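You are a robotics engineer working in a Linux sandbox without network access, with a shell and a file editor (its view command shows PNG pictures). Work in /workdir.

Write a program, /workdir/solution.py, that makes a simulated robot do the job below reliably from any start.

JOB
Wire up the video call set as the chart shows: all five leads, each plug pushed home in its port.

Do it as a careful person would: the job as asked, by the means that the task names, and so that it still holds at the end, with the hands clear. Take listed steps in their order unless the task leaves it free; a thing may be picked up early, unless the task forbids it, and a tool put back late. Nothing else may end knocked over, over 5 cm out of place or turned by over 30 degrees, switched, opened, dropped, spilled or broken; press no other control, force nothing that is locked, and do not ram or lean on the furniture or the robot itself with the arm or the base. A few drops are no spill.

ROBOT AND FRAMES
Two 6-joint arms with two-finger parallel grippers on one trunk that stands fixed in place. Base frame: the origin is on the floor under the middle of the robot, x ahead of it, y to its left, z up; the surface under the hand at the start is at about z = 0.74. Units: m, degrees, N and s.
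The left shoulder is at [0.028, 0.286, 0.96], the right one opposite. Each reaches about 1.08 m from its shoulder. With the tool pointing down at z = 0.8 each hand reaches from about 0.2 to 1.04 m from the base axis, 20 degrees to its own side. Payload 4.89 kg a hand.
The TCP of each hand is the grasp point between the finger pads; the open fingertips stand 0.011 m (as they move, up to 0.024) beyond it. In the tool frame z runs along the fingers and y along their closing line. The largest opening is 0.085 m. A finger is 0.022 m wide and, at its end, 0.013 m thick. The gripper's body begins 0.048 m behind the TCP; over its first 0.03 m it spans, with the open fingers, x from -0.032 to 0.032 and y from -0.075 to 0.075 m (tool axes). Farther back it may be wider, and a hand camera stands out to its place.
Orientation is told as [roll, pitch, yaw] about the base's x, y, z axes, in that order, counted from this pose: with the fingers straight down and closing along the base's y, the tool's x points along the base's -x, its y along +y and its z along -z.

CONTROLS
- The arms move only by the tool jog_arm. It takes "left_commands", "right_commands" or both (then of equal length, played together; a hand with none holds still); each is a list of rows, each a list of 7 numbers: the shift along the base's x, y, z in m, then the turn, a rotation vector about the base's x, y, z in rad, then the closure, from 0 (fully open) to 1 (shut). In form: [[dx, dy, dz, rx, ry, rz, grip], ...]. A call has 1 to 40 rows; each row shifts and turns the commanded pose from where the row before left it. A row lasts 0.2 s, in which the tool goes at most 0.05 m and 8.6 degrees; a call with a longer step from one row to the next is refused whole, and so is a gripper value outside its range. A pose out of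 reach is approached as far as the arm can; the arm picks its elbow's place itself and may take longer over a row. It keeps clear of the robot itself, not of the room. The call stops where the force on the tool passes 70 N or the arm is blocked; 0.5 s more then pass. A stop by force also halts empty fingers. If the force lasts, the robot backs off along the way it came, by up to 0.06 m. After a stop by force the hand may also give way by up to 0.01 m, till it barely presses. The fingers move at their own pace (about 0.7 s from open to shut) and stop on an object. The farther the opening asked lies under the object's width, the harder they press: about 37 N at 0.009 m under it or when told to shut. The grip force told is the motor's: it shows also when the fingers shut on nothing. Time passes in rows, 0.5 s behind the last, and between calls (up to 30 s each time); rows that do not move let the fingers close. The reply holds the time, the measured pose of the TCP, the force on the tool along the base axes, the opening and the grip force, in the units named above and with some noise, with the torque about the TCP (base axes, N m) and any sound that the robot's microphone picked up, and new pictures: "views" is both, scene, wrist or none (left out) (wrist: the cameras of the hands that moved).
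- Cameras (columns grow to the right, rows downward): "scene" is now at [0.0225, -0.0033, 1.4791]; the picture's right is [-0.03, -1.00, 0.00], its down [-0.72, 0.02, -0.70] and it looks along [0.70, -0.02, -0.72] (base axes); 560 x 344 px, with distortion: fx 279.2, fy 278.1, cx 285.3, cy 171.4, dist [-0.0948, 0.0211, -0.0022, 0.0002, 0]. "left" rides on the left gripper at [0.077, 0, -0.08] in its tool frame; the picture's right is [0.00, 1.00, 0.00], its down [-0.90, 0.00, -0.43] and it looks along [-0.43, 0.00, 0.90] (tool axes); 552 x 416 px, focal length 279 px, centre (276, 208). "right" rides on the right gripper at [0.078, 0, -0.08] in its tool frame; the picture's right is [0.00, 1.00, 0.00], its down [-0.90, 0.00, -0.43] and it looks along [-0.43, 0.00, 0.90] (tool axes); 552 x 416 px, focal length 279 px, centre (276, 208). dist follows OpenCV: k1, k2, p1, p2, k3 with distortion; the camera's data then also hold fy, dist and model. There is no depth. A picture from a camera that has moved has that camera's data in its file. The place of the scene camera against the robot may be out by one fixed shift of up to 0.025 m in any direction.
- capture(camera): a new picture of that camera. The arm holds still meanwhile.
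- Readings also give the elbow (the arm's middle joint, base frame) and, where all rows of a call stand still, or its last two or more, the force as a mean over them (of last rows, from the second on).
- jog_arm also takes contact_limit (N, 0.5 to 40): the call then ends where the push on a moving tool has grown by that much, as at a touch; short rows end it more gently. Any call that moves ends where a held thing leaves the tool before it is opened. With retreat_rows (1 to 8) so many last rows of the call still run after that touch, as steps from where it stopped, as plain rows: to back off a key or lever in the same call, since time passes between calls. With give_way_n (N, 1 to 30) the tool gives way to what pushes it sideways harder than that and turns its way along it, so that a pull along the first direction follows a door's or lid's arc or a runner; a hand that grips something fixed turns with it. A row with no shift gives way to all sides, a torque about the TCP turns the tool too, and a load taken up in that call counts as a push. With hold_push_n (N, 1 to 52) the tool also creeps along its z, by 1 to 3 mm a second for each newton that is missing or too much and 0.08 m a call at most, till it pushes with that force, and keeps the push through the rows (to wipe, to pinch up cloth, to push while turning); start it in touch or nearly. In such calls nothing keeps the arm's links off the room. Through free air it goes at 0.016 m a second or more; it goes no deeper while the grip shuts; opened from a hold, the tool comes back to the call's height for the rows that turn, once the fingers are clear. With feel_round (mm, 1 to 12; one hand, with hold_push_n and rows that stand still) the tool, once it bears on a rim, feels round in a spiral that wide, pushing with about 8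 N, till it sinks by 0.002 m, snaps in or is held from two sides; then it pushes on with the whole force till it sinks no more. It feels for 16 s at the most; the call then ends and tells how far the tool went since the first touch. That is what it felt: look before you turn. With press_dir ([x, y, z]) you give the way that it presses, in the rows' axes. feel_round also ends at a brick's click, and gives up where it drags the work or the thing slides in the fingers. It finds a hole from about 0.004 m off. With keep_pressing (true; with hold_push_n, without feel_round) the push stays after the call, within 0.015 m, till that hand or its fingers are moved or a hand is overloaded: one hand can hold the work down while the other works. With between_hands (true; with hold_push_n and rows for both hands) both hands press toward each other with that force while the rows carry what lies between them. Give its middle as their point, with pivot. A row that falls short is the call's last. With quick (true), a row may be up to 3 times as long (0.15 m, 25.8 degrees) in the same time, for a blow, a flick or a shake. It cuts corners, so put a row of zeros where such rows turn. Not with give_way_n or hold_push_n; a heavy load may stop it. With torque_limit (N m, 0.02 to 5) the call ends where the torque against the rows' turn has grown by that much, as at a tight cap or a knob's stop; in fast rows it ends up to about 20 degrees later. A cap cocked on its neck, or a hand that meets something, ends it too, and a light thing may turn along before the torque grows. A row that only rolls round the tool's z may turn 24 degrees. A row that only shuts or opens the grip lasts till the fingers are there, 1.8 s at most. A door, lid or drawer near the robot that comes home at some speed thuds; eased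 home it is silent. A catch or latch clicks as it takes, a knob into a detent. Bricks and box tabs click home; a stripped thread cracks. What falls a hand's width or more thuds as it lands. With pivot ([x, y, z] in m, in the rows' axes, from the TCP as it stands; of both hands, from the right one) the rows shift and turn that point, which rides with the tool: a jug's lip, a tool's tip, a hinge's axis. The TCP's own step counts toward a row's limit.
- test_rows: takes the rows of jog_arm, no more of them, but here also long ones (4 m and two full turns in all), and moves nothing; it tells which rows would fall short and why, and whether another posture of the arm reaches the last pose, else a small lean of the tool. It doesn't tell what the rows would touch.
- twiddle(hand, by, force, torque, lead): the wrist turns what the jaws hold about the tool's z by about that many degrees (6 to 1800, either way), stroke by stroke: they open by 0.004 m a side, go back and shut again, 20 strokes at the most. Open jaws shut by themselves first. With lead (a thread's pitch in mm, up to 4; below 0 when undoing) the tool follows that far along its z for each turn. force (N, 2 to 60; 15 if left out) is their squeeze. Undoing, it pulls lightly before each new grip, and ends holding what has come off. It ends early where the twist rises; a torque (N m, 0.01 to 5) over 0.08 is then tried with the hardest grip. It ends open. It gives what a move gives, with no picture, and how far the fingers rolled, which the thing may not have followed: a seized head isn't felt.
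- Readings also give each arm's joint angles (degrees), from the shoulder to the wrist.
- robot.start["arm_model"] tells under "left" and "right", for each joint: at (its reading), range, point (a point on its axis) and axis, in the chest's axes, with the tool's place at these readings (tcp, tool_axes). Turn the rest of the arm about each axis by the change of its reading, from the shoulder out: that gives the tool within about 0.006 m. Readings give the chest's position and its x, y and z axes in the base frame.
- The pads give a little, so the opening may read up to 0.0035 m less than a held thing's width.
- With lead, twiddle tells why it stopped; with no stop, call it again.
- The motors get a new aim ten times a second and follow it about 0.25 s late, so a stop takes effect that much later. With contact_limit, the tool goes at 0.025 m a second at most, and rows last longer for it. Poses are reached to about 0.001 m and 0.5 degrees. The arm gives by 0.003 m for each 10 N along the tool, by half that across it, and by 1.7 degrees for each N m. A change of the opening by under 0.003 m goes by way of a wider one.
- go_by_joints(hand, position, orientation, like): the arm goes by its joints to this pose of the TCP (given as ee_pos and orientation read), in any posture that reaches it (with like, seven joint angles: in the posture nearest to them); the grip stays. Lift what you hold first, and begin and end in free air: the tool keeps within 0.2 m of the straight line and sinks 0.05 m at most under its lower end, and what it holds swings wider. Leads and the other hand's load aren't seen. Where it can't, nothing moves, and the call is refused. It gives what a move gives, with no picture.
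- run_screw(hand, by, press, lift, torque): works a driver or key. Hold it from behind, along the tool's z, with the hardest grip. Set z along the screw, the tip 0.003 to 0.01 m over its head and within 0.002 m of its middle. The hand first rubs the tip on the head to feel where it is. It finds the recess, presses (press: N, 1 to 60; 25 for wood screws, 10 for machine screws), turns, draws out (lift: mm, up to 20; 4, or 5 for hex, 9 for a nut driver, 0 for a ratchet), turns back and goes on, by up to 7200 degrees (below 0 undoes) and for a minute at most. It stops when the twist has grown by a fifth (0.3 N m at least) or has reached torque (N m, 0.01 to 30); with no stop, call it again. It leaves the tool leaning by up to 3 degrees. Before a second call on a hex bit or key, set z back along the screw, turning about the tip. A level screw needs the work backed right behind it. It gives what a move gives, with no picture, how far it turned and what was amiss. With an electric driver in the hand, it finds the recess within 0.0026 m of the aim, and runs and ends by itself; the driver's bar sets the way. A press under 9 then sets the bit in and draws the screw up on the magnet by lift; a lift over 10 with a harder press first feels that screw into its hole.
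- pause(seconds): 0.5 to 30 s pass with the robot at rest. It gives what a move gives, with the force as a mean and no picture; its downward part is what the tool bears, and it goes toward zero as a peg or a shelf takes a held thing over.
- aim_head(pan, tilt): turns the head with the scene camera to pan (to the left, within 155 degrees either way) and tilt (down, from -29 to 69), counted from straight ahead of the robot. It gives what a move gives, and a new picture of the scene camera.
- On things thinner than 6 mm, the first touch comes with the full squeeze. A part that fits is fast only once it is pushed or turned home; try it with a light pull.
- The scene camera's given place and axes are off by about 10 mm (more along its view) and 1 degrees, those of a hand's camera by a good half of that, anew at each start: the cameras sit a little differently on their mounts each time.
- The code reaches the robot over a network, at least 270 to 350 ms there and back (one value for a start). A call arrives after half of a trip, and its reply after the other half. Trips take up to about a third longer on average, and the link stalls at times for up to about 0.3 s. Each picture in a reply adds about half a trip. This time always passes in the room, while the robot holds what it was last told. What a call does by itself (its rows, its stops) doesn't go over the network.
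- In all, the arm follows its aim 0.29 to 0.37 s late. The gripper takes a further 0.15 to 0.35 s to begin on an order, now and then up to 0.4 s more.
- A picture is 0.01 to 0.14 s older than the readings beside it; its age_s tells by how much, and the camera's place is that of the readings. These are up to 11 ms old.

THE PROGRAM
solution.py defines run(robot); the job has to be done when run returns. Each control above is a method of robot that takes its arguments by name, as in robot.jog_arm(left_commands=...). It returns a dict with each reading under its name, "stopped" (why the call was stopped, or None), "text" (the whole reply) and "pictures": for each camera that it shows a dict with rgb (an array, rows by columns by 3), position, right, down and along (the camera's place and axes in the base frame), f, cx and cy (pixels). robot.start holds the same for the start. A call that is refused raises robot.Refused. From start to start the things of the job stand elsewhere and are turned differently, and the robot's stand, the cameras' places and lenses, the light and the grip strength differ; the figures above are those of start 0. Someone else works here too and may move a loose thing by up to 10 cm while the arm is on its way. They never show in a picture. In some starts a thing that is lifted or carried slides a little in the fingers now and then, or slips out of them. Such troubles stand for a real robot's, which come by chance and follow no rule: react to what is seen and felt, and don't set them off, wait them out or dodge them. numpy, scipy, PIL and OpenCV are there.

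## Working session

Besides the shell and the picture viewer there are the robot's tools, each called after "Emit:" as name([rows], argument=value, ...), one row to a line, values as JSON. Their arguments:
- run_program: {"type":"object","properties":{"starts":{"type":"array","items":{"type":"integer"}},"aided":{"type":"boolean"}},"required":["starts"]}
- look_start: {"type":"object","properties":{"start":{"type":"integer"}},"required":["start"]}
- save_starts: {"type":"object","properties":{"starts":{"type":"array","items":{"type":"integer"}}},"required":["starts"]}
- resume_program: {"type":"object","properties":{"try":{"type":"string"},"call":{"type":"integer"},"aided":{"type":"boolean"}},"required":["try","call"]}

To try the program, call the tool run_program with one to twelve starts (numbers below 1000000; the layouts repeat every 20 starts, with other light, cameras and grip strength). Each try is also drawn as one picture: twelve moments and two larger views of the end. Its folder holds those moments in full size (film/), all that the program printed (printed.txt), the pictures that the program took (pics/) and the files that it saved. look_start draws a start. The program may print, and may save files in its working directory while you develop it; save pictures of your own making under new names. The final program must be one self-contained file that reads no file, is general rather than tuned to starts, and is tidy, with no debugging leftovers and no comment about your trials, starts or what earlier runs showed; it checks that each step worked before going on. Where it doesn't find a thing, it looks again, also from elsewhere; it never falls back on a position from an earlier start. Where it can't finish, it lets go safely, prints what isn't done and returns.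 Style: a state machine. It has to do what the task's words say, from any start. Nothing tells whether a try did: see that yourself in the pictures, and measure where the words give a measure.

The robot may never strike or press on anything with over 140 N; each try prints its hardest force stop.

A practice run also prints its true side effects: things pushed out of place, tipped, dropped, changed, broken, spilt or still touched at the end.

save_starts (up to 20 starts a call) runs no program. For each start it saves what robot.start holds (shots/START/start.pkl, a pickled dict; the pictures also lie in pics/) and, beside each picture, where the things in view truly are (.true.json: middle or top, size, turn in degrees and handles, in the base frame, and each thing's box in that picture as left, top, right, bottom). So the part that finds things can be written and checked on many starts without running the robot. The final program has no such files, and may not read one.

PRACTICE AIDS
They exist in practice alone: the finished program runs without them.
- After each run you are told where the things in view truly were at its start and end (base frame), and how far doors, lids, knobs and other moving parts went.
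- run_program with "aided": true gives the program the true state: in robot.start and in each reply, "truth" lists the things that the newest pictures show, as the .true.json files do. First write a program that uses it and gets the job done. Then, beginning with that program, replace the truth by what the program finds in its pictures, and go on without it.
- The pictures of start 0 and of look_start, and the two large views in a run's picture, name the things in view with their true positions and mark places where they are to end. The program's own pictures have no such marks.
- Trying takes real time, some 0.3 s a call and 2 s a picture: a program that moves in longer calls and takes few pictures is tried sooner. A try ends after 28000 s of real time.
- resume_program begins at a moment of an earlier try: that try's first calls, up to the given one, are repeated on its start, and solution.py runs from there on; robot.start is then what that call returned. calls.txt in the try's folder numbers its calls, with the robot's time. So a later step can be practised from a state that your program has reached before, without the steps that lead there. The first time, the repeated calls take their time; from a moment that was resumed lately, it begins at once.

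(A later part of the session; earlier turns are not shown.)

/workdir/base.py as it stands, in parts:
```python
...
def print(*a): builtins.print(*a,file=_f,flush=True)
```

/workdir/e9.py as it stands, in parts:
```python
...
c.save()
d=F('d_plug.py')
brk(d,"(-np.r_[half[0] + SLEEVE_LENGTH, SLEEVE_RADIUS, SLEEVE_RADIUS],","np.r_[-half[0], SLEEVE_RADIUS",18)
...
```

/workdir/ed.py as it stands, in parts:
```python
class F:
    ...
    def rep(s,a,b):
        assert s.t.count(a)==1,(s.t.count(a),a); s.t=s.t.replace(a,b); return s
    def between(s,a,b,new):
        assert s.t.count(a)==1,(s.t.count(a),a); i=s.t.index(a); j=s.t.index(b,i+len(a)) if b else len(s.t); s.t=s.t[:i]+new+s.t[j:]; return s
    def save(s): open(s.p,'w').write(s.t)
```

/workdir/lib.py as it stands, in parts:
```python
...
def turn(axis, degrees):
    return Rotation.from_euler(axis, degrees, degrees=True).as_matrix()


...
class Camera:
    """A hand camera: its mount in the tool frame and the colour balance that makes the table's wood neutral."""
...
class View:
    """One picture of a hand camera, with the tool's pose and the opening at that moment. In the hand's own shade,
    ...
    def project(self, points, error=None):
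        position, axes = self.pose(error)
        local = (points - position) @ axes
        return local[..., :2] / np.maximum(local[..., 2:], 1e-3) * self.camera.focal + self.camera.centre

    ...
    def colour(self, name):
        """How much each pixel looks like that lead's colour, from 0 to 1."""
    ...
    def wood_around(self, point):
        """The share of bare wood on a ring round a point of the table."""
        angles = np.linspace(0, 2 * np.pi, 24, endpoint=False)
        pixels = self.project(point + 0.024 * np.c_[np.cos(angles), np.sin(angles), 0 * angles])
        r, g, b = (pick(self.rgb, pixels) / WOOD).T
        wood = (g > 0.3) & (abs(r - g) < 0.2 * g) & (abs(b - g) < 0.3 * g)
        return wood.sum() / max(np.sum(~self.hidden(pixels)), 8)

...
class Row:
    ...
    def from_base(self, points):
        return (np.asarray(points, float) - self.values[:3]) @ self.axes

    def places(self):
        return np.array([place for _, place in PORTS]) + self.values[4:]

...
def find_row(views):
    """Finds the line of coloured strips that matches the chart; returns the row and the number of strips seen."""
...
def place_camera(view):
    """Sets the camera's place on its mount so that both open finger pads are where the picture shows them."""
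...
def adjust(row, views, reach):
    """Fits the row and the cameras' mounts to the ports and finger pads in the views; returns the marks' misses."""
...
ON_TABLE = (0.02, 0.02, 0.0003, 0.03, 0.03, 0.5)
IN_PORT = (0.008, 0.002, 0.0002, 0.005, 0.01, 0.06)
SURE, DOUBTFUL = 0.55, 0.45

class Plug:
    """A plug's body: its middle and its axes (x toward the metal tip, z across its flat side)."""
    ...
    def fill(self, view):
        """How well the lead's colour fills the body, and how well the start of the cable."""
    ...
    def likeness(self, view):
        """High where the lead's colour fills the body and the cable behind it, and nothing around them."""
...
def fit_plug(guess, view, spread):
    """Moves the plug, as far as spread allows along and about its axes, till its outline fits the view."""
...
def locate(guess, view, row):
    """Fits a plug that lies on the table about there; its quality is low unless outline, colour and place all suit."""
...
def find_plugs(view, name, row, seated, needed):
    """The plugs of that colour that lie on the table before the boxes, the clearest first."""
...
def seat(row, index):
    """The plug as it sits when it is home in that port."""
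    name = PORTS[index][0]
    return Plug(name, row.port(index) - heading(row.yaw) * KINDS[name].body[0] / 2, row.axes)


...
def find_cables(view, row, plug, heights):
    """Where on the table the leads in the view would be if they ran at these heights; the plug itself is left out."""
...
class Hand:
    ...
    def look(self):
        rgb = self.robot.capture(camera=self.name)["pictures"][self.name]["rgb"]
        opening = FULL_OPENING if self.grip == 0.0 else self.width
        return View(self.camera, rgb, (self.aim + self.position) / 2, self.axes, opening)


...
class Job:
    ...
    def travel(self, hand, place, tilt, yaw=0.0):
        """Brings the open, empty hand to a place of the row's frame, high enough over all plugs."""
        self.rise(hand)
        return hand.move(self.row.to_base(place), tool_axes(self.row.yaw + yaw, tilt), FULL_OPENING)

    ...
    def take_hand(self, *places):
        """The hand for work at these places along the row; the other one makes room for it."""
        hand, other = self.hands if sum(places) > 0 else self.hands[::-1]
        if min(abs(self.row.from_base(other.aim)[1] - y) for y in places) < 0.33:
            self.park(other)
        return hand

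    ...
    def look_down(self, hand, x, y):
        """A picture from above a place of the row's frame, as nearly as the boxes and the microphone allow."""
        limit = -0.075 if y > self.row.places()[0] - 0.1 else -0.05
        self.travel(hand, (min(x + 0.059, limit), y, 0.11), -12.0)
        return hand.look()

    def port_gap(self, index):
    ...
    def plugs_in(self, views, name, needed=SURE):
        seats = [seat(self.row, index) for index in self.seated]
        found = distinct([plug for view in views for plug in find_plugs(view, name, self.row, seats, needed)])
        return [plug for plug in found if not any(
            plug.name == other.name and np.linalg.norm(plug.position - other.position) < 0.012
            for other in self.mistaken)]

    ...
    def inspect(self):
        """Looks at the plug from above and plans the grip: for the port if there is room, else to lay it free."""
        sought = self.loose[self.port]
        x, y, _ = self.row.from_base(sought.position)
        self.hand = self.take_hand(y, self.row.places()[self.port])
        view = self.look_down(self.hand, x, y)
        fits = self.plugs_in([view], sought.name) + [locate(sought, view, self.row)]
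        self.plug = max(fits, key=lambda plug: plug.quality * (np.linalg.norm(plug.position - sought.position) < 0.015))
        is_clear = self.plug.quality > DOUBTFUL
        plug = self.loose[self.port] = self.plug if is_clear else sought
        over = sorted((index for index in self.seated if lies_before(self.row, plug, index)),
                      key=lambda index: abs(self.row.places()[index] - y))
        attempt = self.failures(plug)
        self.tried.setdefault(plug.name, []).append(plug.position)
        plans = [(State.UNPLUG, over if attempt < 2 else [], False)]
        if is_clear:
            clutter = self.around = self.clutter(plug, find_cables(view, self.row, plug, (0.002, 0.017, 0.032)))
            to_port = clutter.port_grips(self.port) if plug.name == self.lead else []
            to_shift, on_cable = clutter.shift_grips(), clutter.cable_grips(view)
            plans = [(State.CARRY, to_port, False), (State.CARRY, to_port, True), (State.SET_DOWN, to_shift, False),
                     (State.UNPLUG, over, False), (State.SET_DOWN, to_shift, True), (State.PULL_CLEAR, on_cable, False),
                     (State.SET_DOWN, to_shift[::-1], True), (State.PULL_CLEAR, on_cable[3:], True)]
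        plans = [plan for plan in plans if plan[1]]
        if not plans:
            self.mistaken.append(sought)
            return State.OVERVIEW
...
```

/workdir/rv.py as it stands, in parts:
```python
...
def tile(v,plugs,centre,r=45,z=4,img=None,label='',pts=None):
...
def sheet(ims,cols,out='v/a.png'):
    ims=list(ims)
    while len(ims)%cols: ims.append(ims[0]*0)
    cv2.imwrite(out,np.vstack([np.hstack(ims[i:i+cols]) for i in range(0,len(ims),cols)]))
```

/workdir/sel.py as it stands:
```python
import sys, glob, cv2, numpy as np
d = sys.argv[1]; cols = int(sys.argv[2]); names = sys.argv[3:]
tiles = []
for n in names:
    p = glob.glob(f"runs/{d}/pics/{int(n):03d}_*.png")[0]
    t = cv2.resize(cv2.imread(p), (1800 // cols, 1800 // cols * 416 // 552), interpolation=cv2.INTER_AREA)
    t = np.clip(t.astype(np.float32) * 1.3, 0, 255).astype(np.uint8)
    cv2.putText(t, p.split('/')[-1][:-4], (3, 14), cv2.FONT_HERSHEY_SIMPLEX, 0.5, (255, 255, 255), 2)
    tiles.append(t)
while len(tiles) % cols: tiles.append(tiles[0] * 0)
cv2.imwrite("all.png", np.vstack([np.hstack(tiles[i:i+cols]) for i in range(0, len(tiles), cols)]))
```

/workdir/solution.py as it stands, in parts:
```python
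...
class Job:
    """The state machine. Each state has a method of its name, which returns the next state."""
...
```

View /workdir/fin_031.png

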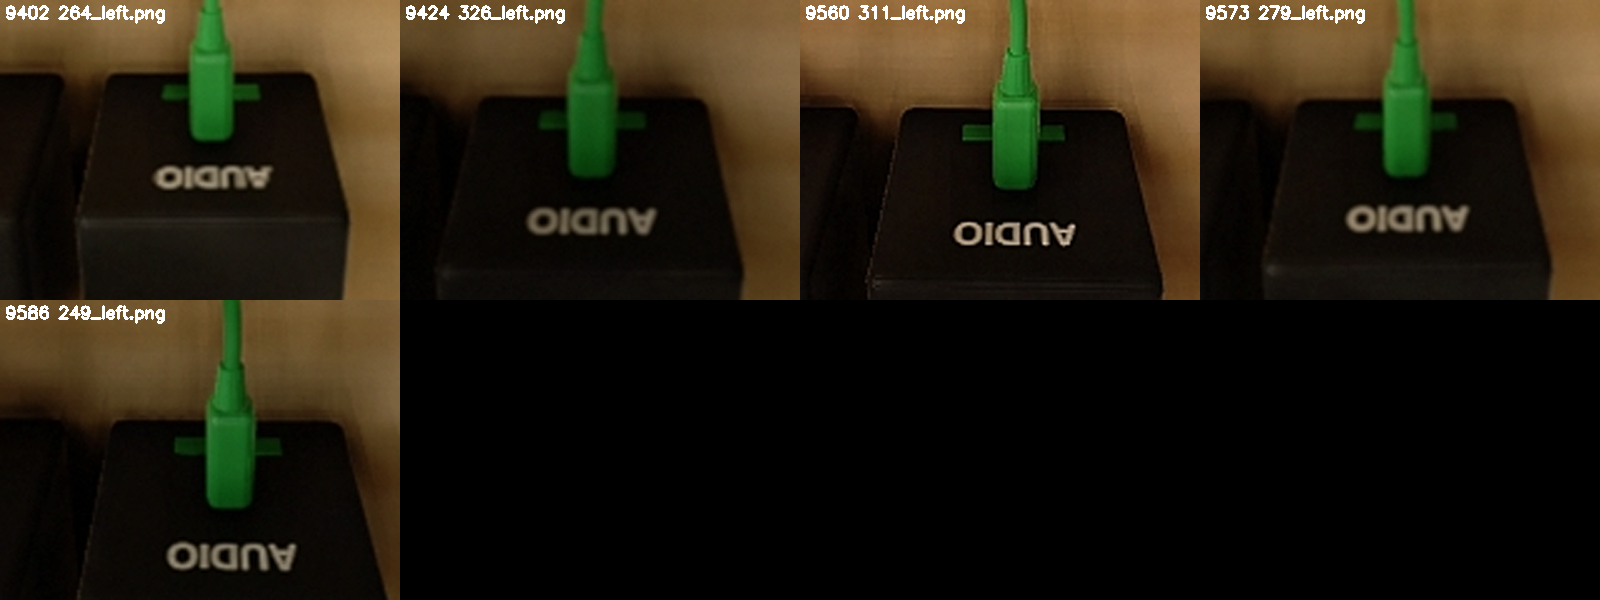

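```bash
cd /workdir && python3 sel.py 031_start9469 4 78 83 89 108 113 116 120 131 136 138 140 145 147 149 301 303 305 307 309 315
```

```text
(no output)
```

View /workdir/all.png

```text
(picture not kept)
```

```bash
cd /workdir && cat rl.py; echo ------; cat rv.py; echo -----; cat t_miss.py; echo -----; cat dbg.py; echo ----; cat build.sh; echo ---; cat t_find2.py; echo; cat runs/031_start9469/pics/301_right.json
```

```text
import pickle,cv2
def load(path):
    out=[]; f=open(path+'/log.pkl','rb')
    while True:
        try: n,k,r=pickle.load(f)
        except EOFError: return out
        for p in r.get('pictures',{}).values(): p['rgb']=cv2.imdecode(p['rgb'],1)
        out.append((n,k,r))
class Replay:
    class Refused(Exception): pass
    def __init__(s,log): s.log=log; s.start=log[0][2]; s.i=0
    def __getattr__(s,name):
        def call(**kw):
            s.i+=1; n,k,r=s.log[s.i]; assert n==name,(s.i,n,name); return r
        return call
------
# rebuilds the views of a run
import pickle,rl,lib,numpy as np,cv2
from lib import *
np.set_printoptions(precision=1,suppress=True,linewidth=200)
def load(run):
    d='runs/'+run; raw=[]; f=open(d+'/log.pkl','rb')
    while True:
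        try: raw.append(pickle.load(f))
        except EOFError: break
    recs={}; f=open(d+'/views.pkl','rb')
    while True:
        try: r=pickle.load(f); recs[r['n']]=r
        except EOFError: break
    def get(n):
        while n not in recs: n+=1
        r=recs[n]; c=Camera.__new__(Camera); c.__dict__.update(r['camera'])
        v=View(c,cv2.imdecode(raw[n][2]['pictures'][r['hand']]['rgb'],1),r['position'],r['axes'],r['opening'])
        row=Row(0,0,0)
        if r['row'] is not None: row.values=r['row']
        v.row=row; v.rec=r; v.n=n; v.truth=raw[n][2].get('truth'); v.loose={i:Plug(*p) for i,p in r['loose'].items()}
        return v
    get.raw=raw; get.recs=recs
    return get
def tile(v,plugs,centre,r=45,z=4,img=None,label='',pts=None):
    c=np.round(centre).astype(int)
    im=(255*np.clip(v.rgb/230,0,1)**0.75).astype(np.uint8)[...,::-1] if img is None else np.repeat(np.clip(img*255,0,255).astype(np.uint8)[...,None],3,2)
    im=cv2.copyMakeBorder(np.ascontiguousarray(im),400,400,400,400,0)[c[1]-r+400:c[1]+r+400,c[0]-r+400:c[0]+r+400]
    im=cv2.resize(im,None,fx=z,fy=z,interpolation=cv2.INTER_CUBIC)
    f=lambda p:tuple(np.round((p-c+r+0.5)*z-0.5).astype(int).tolist())
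    for p,col in zip(plugs,[(255,255,0),(255,0,255),(0,255,255)]*9):
        for q in p.outline(v)[1]: cv2.circle(im,f(q),1,col,-1)
    if pts is not None:
        for q in pts: cv2.circle(im,f(q),1,(0,0,0),-1)
    im=np.ascontiguousarray(im[::-1,::-1]); cv2.putText(im,label,(3,14),0,0.5,(255,255,255),1)
    return im
def sheet(ims,cols,out='v/a.png'):
    ims=list(ims)
    while len(ims)%cols: ims.append(ims[0]*0)
    cv2.imwrite(out,np.vstack([np.hstack(ims[i:i+cols]) for i in range(0,len(ims),cols)]))
-----
from rv import *
import re,glob,sys
E={}
for d in sorted(sum([glob.glob('runs/%s_start*'%r) for r in sys.argv[1:]],[])):
    t=open(d+'/dbg.txt').read(); get=load(d[5:]); row=get(max(get.recs)).row
    for e in re.split(r'(?m)^(?=inspect )',t)[1:]:
        m=re.search(r'carry #\d+-(\d+) -> INSERT',e)
        if not m: continue
        port=int(re.search(r'port (\d)',e)[1]); n=int(m[1]); kw=get.raw[n][1]; h='left' if 'left_commands' in kw else 'right'
        a,b=(row.from_base(get.raw[k][2][h+'_ee_pos'])*1e3 for k in (n,n+1)); F=get.raw[n+1][2][h+'_contact_force']
        miss='snap' not in get.raw[n+1][2]['text']
        E.setdefault((port,h[0]),[]).append(np.r_[(b-a)[1:],F[1:],miss])
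        if miss:
            w=re.search(r'first touch: (\[.*?\])',e); at=re.search(r'insert #\S+ -> (\w+) at (\[.*?\])',e)
            print(d[5:].replace('_start',':'),n,re.search(r'port.*?q',e)[0][5:-2],re.search(r'tilt.*',e)[0][:34],'| dy %.1f'%(a[1]-row.places()[port]*1e3),'push',b-a,'felt',np.array(eval(w[1]))*1e3 if w else '',at[1],at[2])
for k in sorted(E):
    A=np.array(E[k]); ok=A[A[:,4]==0]; print(k,len(A),'miss',int(A[:,4].sum()),'dy,dz,Fy,Fz',ok[:,:4].mean(0),ok[:,:4].std(0))
-----


# ---- debug wrapper
import pickle as _pickle, time as _time, traceback as _tb, re as _re
np.set_printoptions(precision=1, suppress=True, linewidth=200)
_dbg = open("dbg.txt", "w"); _views = open("views.pkl", "wb")
def say(*a):
    print(_re.sub(r"\[ +", "[", _re.sub(r"(?<=\S) +", " ", " ".join(map(str, a)))), file=_dbg, flush=True)
class _Spy:
    def __init__(s, robot):
        s._r = robot; s.start = robot.start; s.Refused = robot.Refused; s.f = open("log.pkl", "wb"); s.n = 0
        s._save("start", {}, robot.start); s.last = robot.start; s.truth = robot.start.get("truth")
    def _save(s, name, kw, rep):
        rep = dict(rep)
        if "pictures" in rep:
            rep["pictures"] = {k: dict(p, rgb=cv2.imencode(".png", p["rgb"])[1]) for k, p in rep["pictures"].items()}
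        _pickle.dump((name, kw, rep), s.f); s.f.flush()
    def __getattr__(s, name):
        def call(**kw):
            rep = getattr(s._r, name)(**kw); s.n += 1; s._save(name, kw, rep); s.last = rep
            if rep.get("truth"): s.truth = rep["truth"]
            if name == "jog_arm":
                h = "left" if "left_commands" in kw else "right"
                extra = [l for l in rep["text"].split("\n") if not l.startswith(("left", "right", "chest", "t:", "head", "stops so far"))]
                extra = [e[:90] for e in extra if e.strip()]
                if rep["stopped"] or extra:
                    J = JOB[0]; p = J.row.from_base(rep[h + "_ee_pos"]) * 1e3 if J.row else ""
                    say("     #%d" % s.n, p, "F", np.round(rep[h + "_contact_force"], 1), "w%.1f" % (rep[h + "_gripper_width"] * 1e3), *extra)
            return rep
        return call
JOB = [None]
def _pl(J, p):
    return "%s%s y%.0f q%.2f" % (p.name[0], np.round(J.row.from_base(p.position)[:2] * 1e3).astype(int), wrapped(p.yaw - J.row.yaw), p.quality)
def _wrap_state(name):
    f = getattr(Job, name)
    def g(J):
        JOB[0] = J; n0 = SPY.n; t0 = _time.process_time(); r = f(J); x = []
        if name == "survey" and J.row: x = [J.row.values[:4] * [1e3, 1e3, 1e3, 1]]
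        if name == "overview": x = ["seated", "".join(map(str, sorted(J.seated))), "|", "; ".join("%d %s" % (i, _pl(J, p)) for i, p in sorted(J.loose.items()))]
        if name == "inspect":
            x = ["port", J.port, J.hand.name[0], _pl(J, J.plug), "try", J.failures(J.plug)]
            if r is State.APPROACH:
                G = J.grip; x += [J.purpose.name, "tilt %.0f" % G.tilt, "yaw %.0f" % G.yaw, "shift %.0f" % ((G.point - J.plug.position) @ J.plug.axes[:, 0] * 1e3), "clr %.1f" % (G.clearance * 1e3), *([] if G.entry is None else ["entry", G.entry[:2] * 1e3]), *(["back"] if len(G.exits) > (G.entry is not None) else [])]
        if name in ("grasp", "carry"): x = ["w%.1f" % (J.hand.width * 1e3), "g%.0f" % SPY.last.get(J.hand.name + "_finger_force", 0)]
        if name == "insert": x = ["at", (J.hand.position - J.place_for(seat(J.row, J.port))[0]) * 1e3]
        say("%s #%d-%d -> %s" % (name, n0 + 1, SPY.n, r.name if r else ""), *x, "(cpu %.1f)" % (_time.process_time() - t0) if _time.process_time() - t0 > 5 else "")
        return r
    setattr(Job, name, g)
for _s in State: _wrap_state(_s.name.lower())
_look = Hand.look
def _look2(h):
    v = _look(h); J = JOB[0]; c = h.camera
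    _pickle.dump(dict(n=SPY.n, hand=h.name, position=v.position, axes=v.axes, opening=v.opening, camera=dict(c.__dict__), row=J.row.values.copy() if J.row else None,
                      seated=set(J.seated), loose={i: (p.name, p.position, p.axes) for i, p in J.loose.items()}, port=J.port), _views); _views.flush()
    return v
Hand.look = _look2
_gap = Job.port_gap
def _gap2(J, i):
    n0 = SPY.n; r = _gap(J, i); say("   gap", i, "#%d-%d" % (n0 + 1, SPY.n), None if r is None else "%.1f" % (r * 1e3)); return r
Job.port_gap = _gap2
_run = run
def run(robot):
    global SPY
    SPY = _Spy(robot)
    try:
        _run(SPY)
    except Exception:
        say(_tb.format_exc()); print(_tb.format_exc()[-600:])
----
#!/bin/sh
cd /workdir; cat src/*.py > lib.py; cat lib.py dbg.py > solution.py
---
import pickle,numpy as np
o=pickle.load(open('/workdir/v/f1.pkl','rb'))+pickle.load(open('/workdir/v/f2.pkl','rb'))
np.set_printoptions(precision=2,suppress=True,linewidth=200)
for k in (1,):
    R=[r for r in o if r[0]==k]; H=np.array([r[5:] for r in R if r[4]=='hit']); nm=np.array([r[3] for r in R if r[4]=='hit'])
    ex=H[:,3].copy()
    for n in set(nm): ex[nm==n]-=np.median(ex[nm==n])
    bad=(abs(ex)>4)|((abs(H[:,5])>20)&(abs(abs(H[:,5])-180)>20))
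    print(k,'hit',len(H),'miss',sum(r[4]=='miss' for r in R),'false',sum(r[4]=='false' for r in R),'bad',bad.sum(),'rev',(abs(H[:,5])>90).sum(),'q pct',np.percentile(H[:,6],[1,5,20,50]))
for r,b in zip([r for r in R if r[4]=='hit'],bad):
    if b: print(*r[1:5],np.array(r[5:]))
for r in R:
    if r[4]!='hit': print(*r[1:5],np.array(r[5:8]).round(1),np.round(r[-2:],2) if r[4]=='false' else '')

{"position": [0.5957, -0.2441, 0.9432], "right": [0.0006, 1.0, -0.0027], "down": [0.9731, 0.0001, 0.2305], "along": [0.2305, -0.0027, -0.9731], "f": 278.7, "cx": 276.0, "cy": 208.0, "age_s": 0.038}
```

```bash
cd /workdir && cat > rp.py <<'EOF'
# rebuilds views of a run without a debug log, from pics/*.json
import json, glob, cv2, numpy as np, lib
from lib import *
np.set_printoptions(precision=2, suppress=True, linewidth=200)
def load(run):
    d = 'runs/' + run + '/pics/'
    files = {int(p.split('/')[-1][:3]): p for p in sorted(glob.glob(d + '*.json')) if not p.split('/')[-1].startswith('000')}
    cams = {}
    def get(n, opening=0.085):
        p = files[n]; j = json.load(open(p)); hand = p.split('_')[-1][:-5]
        rgb = cv2.imread(p[:-5] + '.png')[..., ::-1].copy()
        told = Rotation.from_matrix(np.array([j['right'], j['down'], j['along']]).T).as_matrix()
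        if hand not in cams:
            # first picture: tool about straight down
            c = Camera.__new__(Camera)
            c.position = np.array([0.0775, 0, -0.08]); a = np.arcsin(0.43)
            c.axes = np.array([[0, 1, 0], [-np.cos(a), 0, -np.sin(a)], [-np.sin(a), 0, np.cos(a)]]).T
            c.focal = j['f']; c.centre = np.array([j['cx'], j['cy']]) - 0.5; c.error = np.zeros(6); c.gain = np.ones(3, np.float32)
            cams[hand] = c
        c = cams[hand]
        axes = told @ c.axes.T; pos = np.array(j['position']) - axes @ c.position
        v = View(c, rgb, pos, axes, opening); v.n = n
        return v
    ns = sorted(files)
    views = [get(n) for n in ns[2:4]]
    for v in views: place_camera(v)
    row, strips = find_row(views); adjust(row, views, 0.015)
    views += [get(n) for n in ns[4:10]]
    adjust(row, views, 0.004); m = adjust(row, views, 0.002)
    print('row', row.values[:4], len(m), np.median(abs(m)))
    get.row = row; get.ns = ns
    return get
EOF
cat > t_9469.py <<'EOF'
import rp, rv
from rp import *
get = load('031_start9469'); row = get.row
true = Plug('yellow', [0.692, -0.249, 0.7465], turn('z', -37))
ims = []
for n in (131, 136, 138, 145, 147, 149, 301, 303, 307, 309, 315, 317):
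    v = get(n)
    p = locate(true, v, row)
    found = find_plugs(v, 'yellow', row, [seat(row, 6)], -1)
    f = fit_plug(true, v, ON_TABLE)
    print(n, 'locate q %.2f' % p.quality, 'like %.2f' % p.likeness(v), 'fill', np.array(p.fill(v)), 'edge %.2f' % f.quality, 'wood %.2f' % v.wood_around(true.position), [(np.round(q.position[:2], 3), round(q.yaw), round(q.quality, 2)) for q in found])
    c = v.project(true.position)
    ims += [rv.tile(v, [p], c, 40, 4, label=str(n)), rv.tile(v, [], c, 40, 4, img=v.colour('yellow'))]
rv.sheet(ims, 6)
EOF
python3 t_9469.py
```

```text
row [ 0.8 -0.   0.7  0.3] 75 0.3419499585875059
131 locate q 0.22 like 0.52 fill [0.5 0. ] edge 0.70 wood 0.96 [(array([ 0.7, -0.2]), -32, np.float64(0.22)), (array([ 0.7, -0.1]), -15, np.float64(0.2)), (array([ 0.7, -0.1]), 150, np.float64(0.11))]
136 locate q 0.74 like 1.04 fill [0.6 1. ] edge 0.85 wood 0.88 [(array([ 0.7, -0.2]), -34, np.float64(0.63)), (array([ 0.7, -0.1]), 180, np.float64(0.26)), (array([ 0.8, -0.1]), -165, np.float64(0.24))]
138 locate q 0.32 like 0.62 fill [0.6 0.1] edge 0.76 wood 0.96 [(array([ 0.7, -0.2]), -15, np.float64(0.31)), (array([ 0.7, -0.1]), 165, np.float64(0.27)), (array([ 0.8, -0.1]), 0, np.float64(0.25)), (array([ 0.7, -0.1]), 165, np.float64(0.24))]
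145 locate q 0.29 like 0.59 fill [0.6 0. ] edge 0.71 wood 0.92 [(array([ 0.7, -0.2]), -33, np.float64(0.28)), (array([ 0.7, -0.1]), 165, np.float64(0.27)), (array([ 0.7, -0.1]), -15, np.float64(0.26)), (array([ 0.8, -0.1]), 180, np.float64(0.25))]
147 locate q 0.60 like 1.03 fill [0.7 0.6] edge 0.49 wood 0.88 [(array([ 0.7, -0.2]), -40, np.float64(0.59)), (array([ 0.7, -0.1]), 165, np.float64(0.25)), (array([ 0.7, -0.1]), -15, np.float64(0.25)), (array([ 0.6, -0.1]), 150, np.float64(0.25))]
149 locate q 0.91 like 1.46 fill [1. 1.] edge 0.71 wood 0.83 [(array([ 0.7, -0.2]), -34, np.float64(0.92))]
301 locate q 0.63 like 1.08 fill [0.8 0.6] edge 0.51 wood 0.92 [(array([ 0.7, -0.2]), -42, np.float64(0.69)), (array([ 0.7, -0.1]), 165, np.float64(0.25)), (array([ 0.7, -0.1]), -15, np.float64(0.24))]
303 locate q 0.87 like 1.43 fill [1. 1.] edge 0.73 wood 0.88 [(array([ 0.7, -0.2]), -36, np.float64(0.87))]
307 locate q 0.59 like 1.04 fill [0.8 0.6] edge 0.46 wood 0.92 [(array([ 0.7, -0.3]), -41, np.float64(0.6)), (array([ 0.7, -0.1]), -30, np.float64(0.24)), (array([ 0.7, -0.1]), -15, np.float64(0.23))]
309 locate q 0.87 like 1.43 fill [1. 1.] edge 0.73 wood 0.83 [(array([ 0.7, -0.2]), -36, np.float64(0.87))]
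315 locate q 0.97 like 1.27 fill [0.8 1. ] edge 1.00 wood 1.08 [(array([ 0.7, -0.2]), -38, np.float64(0.97)), (array([ 0.6, -0.2]), 135, np.float64(0.24))]
317 locate q 0.29 like 0.96 fill [0.6 0.8] edge 0.00 wood 1.06 [(array([ 0.7, -0.2]), -41, np.float64(0.37)), (array([ 0.7, -0.1]), 165, np.float64(0.24))]
```

View /workdir/v/a.png

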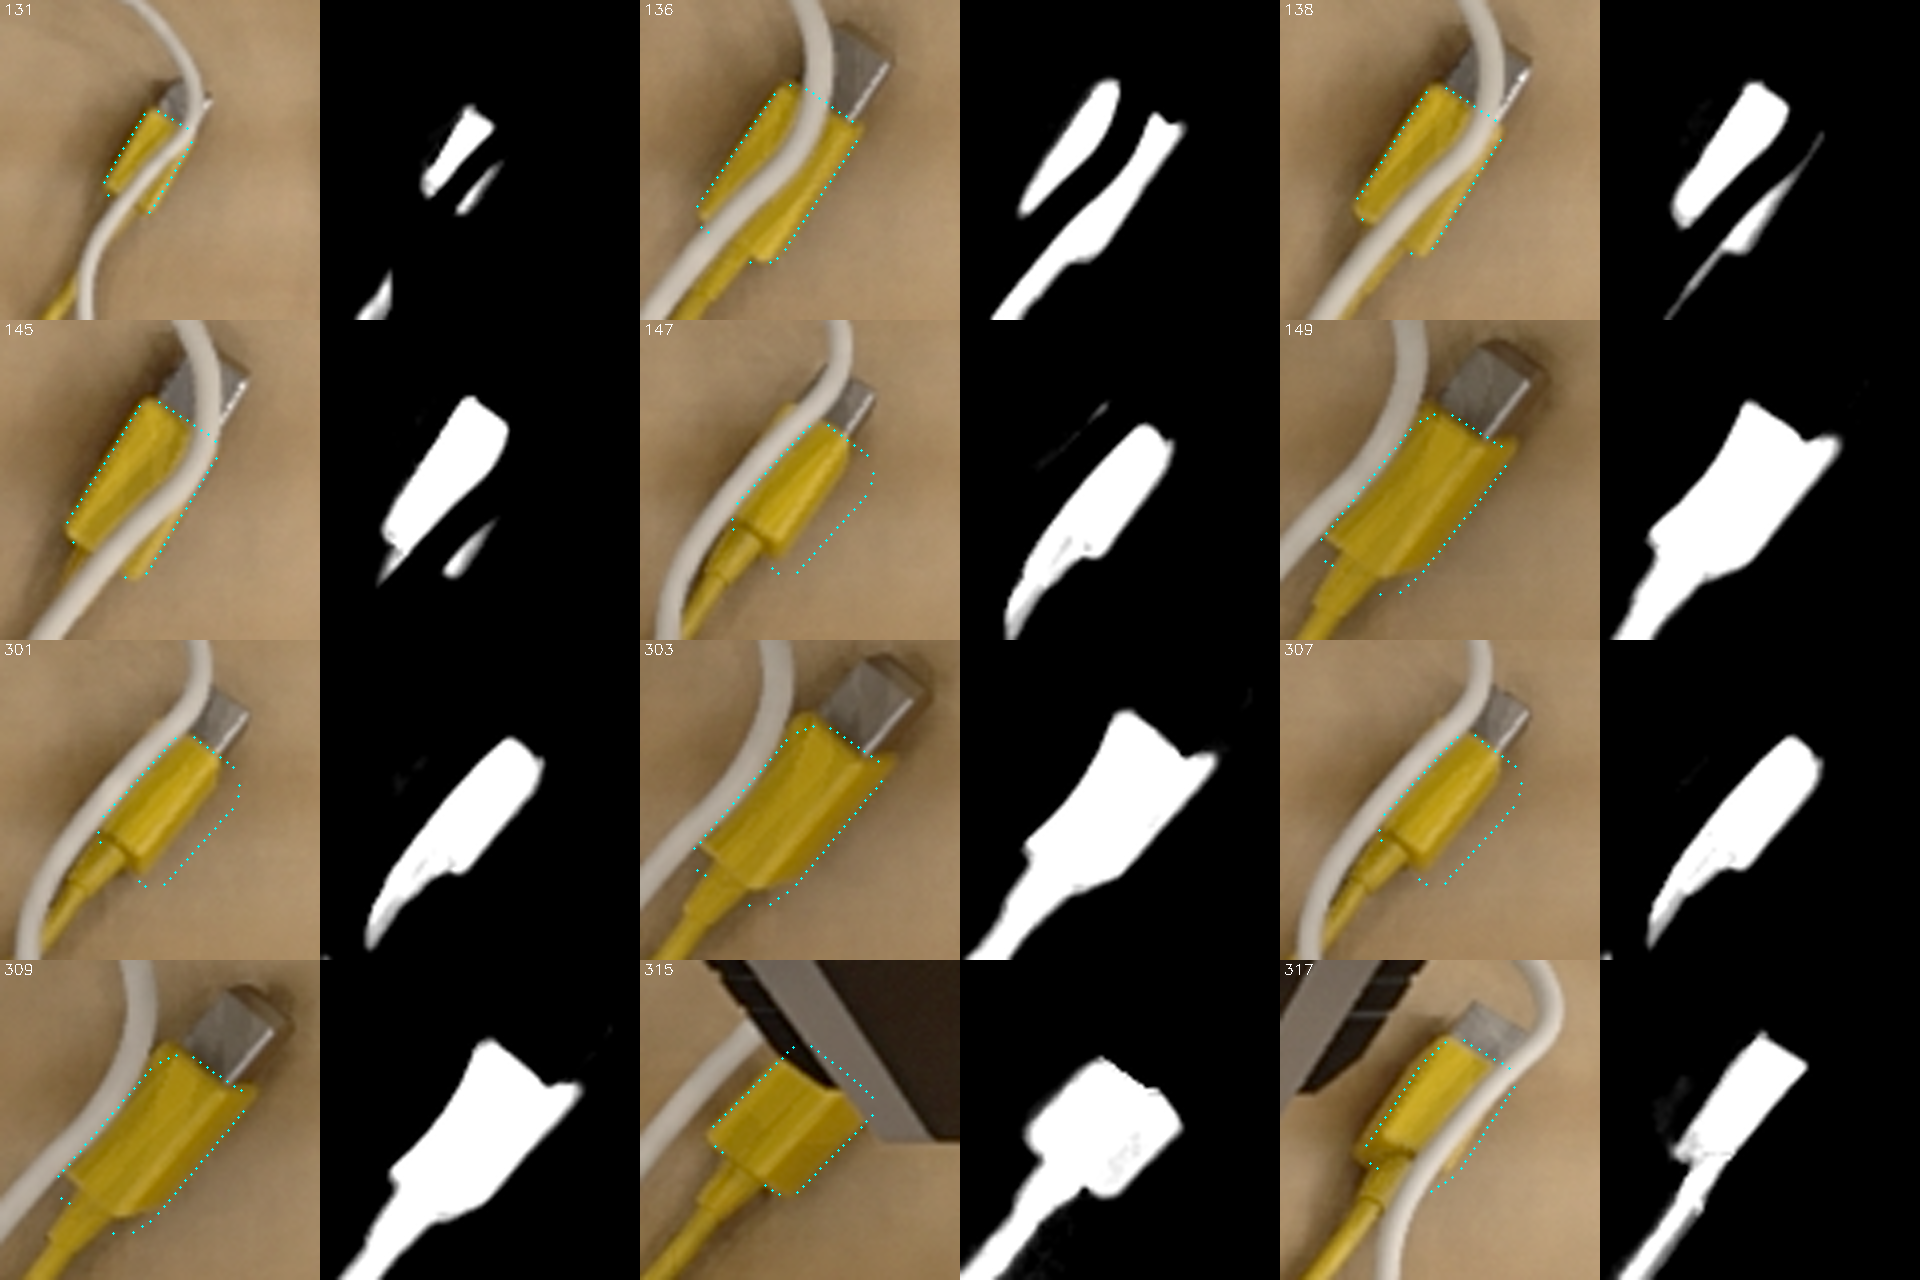

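```bash
cd /workdir && ls runs/*/dbg.txt | wc -l; grep -h "^inspect" runs/02[0-9]_*/dbg.txt runs/030_*/dbg.txt | grep -o " q-\?[0-9.]*" | sed 's/ q//' | python3 -c "
import sys,numpy as np
q=np.array([float(x) for x in sys.stdin]); print(len(q), np.percentile(q,[1,3,5,10,25,50]), [(t,int((q<t).sum())) for t in (.45,.55,.6,.65,.7,.75,.8)])"; grep "^inspect.*-> OVERVIEW" runs/0[12][0-9]_*/dbg.txt | head -20; grep -n "def inspect" -A 36 src/g_job.py | head -5; cat ed.py
```

```text
115
803 [0.552 0.76  0.791 0.88  1.    1.04 ] [(0.45, 5), (0.55, 8), (0.6, 9), (0.65, 9), (0.7, 11), (0.75, 20), (0.8, 41)]
runs/016_start5/dbg.txt:inspect #176-177 -> OVERVIEW port 7 r w[-226 -467] y3 q0.00 try 0 
runs/016_start5/dbg.txt:inspect #429-431 -> OVERVIEW port 1 r r[-219 -451] y4 q0.53 try 0 
runs/016_start5/dbg.txt:inspect #470-471 -> OVERVIEW port 1 l r[-3 253] y-3 q0.17 try 3 
runs/016_start5/dbg.txt:inspect #476-478 -> OVERVIEW port 1 r r[-246 -453] y-177 q0.34 try 0 
runs/017_start14/dbg.txt:inspect #216-217 -> OVERVIEW port 3 l r[-39 159] y-1 q0.44 try 0 
runs/017_start14/dbg.txt:inspect #320-322 -> OVERVIEW port 6 r y[-35 -254] y-153 q0.59 try 3 
runs/017_start14/dbg.txt:inspect #334-336 -> OVERVIEW port 6 r y[-33 -254] y-153 q0.60 try 4 
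runs/017_start14/dbg.txt:inspect #347-349 -> OVERVIEW port 6 r y[-29 -251] y-153 q0.62 try 5 
runs/017_start14/dbg.txt:inspect #361-363 -> OVERVIEW port 6 r y[-34 -254] y-150 q0.59 try 6 
runs/017_start14/dbg.txt:inspect #375-377 -> OVERVIEW port 6 r y[-33 -254] y-154 q0.61 try 7 
runs/017_start14/dbg.txt:inspect #388-390 -> OVERVIEW port 6 r y[-33 -254] y-154 q0.60 try 8 
runs/017_start14/dbg.txt:inspect #402-404 -> OVERVIEW port 6 r y[-25 -250] y-152 q-0.30 try 8 
runs/017_start14/dbg.txt:inspect #495-496 -> OVERVIEW port 3 l r[-36 159] y-1 q0.25 try 0 
runs/017_start14/dbg.txt:inspect #507-509 -> OVERVIEW port 6 r y[-34 -254] y-153 q0.59 try 9 
runs/017_start14/dbg.txt:inspect #521-523 -> OVERVIEW port 6 r y[-35 -255] y-152 q0.57 try 9 
runs/017_start14/dbg.txt:inspect #535-537 -> OVERVIEW port 6 r y[-27 -250] y-152 q-0.30 try 10 
runs/017_start14/dbg.txt:inspect #548-550 -> OVERVIEW port 6 r y[-19 -246] y35 q0.40 try 10 
runs/017_start14/dbg.txt:inspect #639-640 -> OVERVIEW port 3 l r[-40 159] y-1 q0.42 try 0 
runs/017_start14/dbg.txt:inspect #652-654 -> OVERVIEW port 6 r y[-27 -246] y-171 q-0.30 try 10 
runs/017_start14/dbg.txt:inspect #812-813 -> OVERVIEW port 3 l r[-40 160] y-1 q0.42 try 0 
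284:    def inspect(self):
285-        """Looks at the plug from above and plans the grip: for the port if there is room, else to lay it free."""
286-        sought = self.loose[self.port]
287-        x, y, _ = self.row.from_base(sought.position)
288-        self.hand = self.take_hand(y, self.row.places()[self.port])
class F:
    def __init__(s,name): s.p='/workdir/src/'+name; s.t=open(s.p).read()
    def rep(s,a,b):
        assert s.t.count(a)==1,(s.t.count(a),a); s.t=s.t.replace(a,b); return s
    def between(s,a,b,new):
        assert s.t.count(a)==1,(s.t.count(a),a); i=s.t.index(a); j=s.t.index(b,i+len(a)) if b else len(s.t); s.t=s.t[:i]+new+s.t[j:]; return s
    def save(s): open(s.p,'w').write(s.t)
```

```bash
cd /workdir && cat > e10.py <<'EOF'
from ed import F
f = F('d_plug.py'); f.rep("SURE, DOUBTFUL = 0.55, 0.45", "PLAIN, SURE, DOUBTFUL = 0.7, 0.55, 0.45"); f.save()
f = F('g_job.py')
f.rep('''        """A picture from above a place of the row's frame, as nearly as the boxes and the microphone allow."""
        limit = -0.075 if y > self.row.places()[0] - 0.1 else -0.05
        self.travel(hand, (min(x + 0.059, limit), y, 0.11), -12.0)
        return hand.look()
''', '''        """A picture from above a place of the row's frame, as nearly as the things around allow."""
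        limit = -0.075 if y > self.row.places()[0] - 0.1 else -0.05
        self.travel(hand, (min(x + 0.059, limit), np.clip(y, -0.44, 0.42), 0.11), -12.0)
        return hand.look()

    def sightings(self, sought):
        """Fits of the plug with their views: from above and, while it isn't plain, as under a cable, from aside."""
        x, y, _ = self.row.from_base(sought.position)
        for back, aside in ((0.0, 0.0), (0.0, 0.1), (0.0, -0.1), (0.1, 0.0)):
            view = self.look_down(self.take_hand(y + aside, self.row.places()[self.port]), x - back, y + aside)
            fits = self.plugs_in([view], sought.name) + [locate(sought, view, self.row)]
            fit = max(fits, key=lambda plug: plug.quality * (np.linalg.norm(plug.position - sought.position) < 0.015))
            yield fit, view
            if fit.quality > PLAIN:
                return
''')
f.between('''        """Looks at the plug from above and plans the grip''', '''        is_clear = self.plug''', '''        """Looks at the plug closely and plans the grip: for the port if there is room, else to lay it free."""
        sought = self.loose[self.port]
        y = self.row.from_base(sought.position)[1]
        sightings = list(self.sightings(sought))
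        self.plug, view = max(sightings, key=lambda sighting: sighting[0].quality)
        self.hand = self.take_hand(y, self.row.places()[self.port])
''')
f.rep('''            clutter = self.around = self.clutter(plug, find_cables(view, self.row, plug, (0.002, 0.017, 0.032)))
''', '''            cables = find_cables(sightings[0][1], self.row, plug, (0.002, 0.017, 0.032))
            clutter = self.around = self.clutter(plug, cables)
''')
f.save()
EOF
python3 e10.py && ./build.sh && awk 'length>120' lib.py && python3 -m py_compile solution.py && sed -n 270,300p runs/031_start9469/calls.txt | tr '\n' ';'
```

```text
270 595.2 s jog_arm;271 595.5 s capture;272 598.6 s jog_arm;273 598.9 s capture;274 602.1 s jog_arm;275 602.4 s capture;276 605.9 s jog_arm;277 609.4 s jog_arm;278 609.7 s capture;279 611.7 s jog_arm;280 612.0 s capture;281 614.5 s jog_arm;282 614.8 s capture;283 616.8 s jog_arm;284 617.1 s capture;285 619.4 s jog_arm;286 619.6 s capture;287 621.5 s jog_arm;288 621.8 s capture;289 624.4 s jog_arm;290 624.6 s capture;291 626.1 s jog_arm;292 626.4 s capture;293 628.0 s jog_arm;294 628.3 s capture;295 633.3 s jog_arm;296 633.5 s capture;297 635.8 s jog_arm;298 636.0 s capture;299 638.6 s jog_arm;300 638.9 s capture;
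```

```bash
cd /workdir && cat >> solution.py <<'EOF'

_init = Job.__init__
def _init2(J, robot):
    _init(J, robot); J.seated = set(range(10)) - {8}; J.snapped = set(J.seated)
Job.__init__ = _init2
EOF
```

```text
(no output)
```

Emit:
resume_program(try="031_start9469", call=270)

```text
start 9469: the program ran to its end; ended at 1161 s after 295 calls; force stops 0; side effects: none; picture: runs/032_start9469/film.png
truly, at the start (base frame, m): green lead middle [0.641, 0.12, 0.742]; green plug middle [0.74, 0.213, 0.745], turned -59.0 degrees; green plug middle [0.769, 0.161, 0.745], turned -60.0 degrees; red lead middle [0.523, 0.271, 0.742]; red plug middle [0.654, 0.29, 0.745], turned -95.0 degrees; red plug middle [0.649, 0.23, 0.745], turned -95.0 degrees; blue lead middle [0.542, 0.041, 0.743]; blue plug middle [0.67, 0.052, 0.745], turned -97.0 degrees; blue plug middle [0.672, 0.006, 0.745], turned -94.0 degrees; yellow lead middle [0.51, -0.201, 0.742]; yellow plug middle [0.629, -0.139, 0.746], turned -75.0 degrees; yellow plug middle [0.645, -0.197, 0.746], turned -75.0 degrees; white lead middle [0.648, -0.059, 0.742]; white plug middle [0.778, -0.032, 0.746], turned -91.0 degrees; white plug middle [0.776, -0.092, 0.746], turned -91.0 degrees; orange drive middle [0.56, -0.49, 0.748], turned -87.0 degrees
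truly, at the end (base frame, m): green lead middle [0.676, 0.228, 0.753]; green plug middle [0.803, 0.142, 0.77], turned -90.0 degrees; red lead middle [0.674, 0.154, 0.755]; red plug middle [0.799, 0.226, 0.77], turned -90.0 degrees; red plug middle [0.799, 0.082, 0.77], turned -90.0 degrees; blue lead middle [0.673, -0.023, 0.754]; blue plug middle [0.801, 0.022, 0.77], turned -90.0 degrees; blue plug middle [0.801, -0.058, 0.77], turned -90.0 degrees; yellow lead middle [0.675, -0.192, 0.754]; yellow plug middle [0.804, -0.118, 0.77], turned -90.0 degrees; yellow plug middle [0.803, -0.258, 0.77], turned -90.0 degrees; white lead middle [0.711, -0.255, 0.757]; white plug middle [0.8, -0.179, 0.77], turned -88.0 degrees; white plug middle [0.801, -0.318, 0.77], turned -90.0 degrees; power supply middle [0.62, 0.45, 0.781], turned 0.0 degrees; blue drive middle [0.71, -0.49, 0.748], turned -94.0 degrees
All five leads are plugged in.
```

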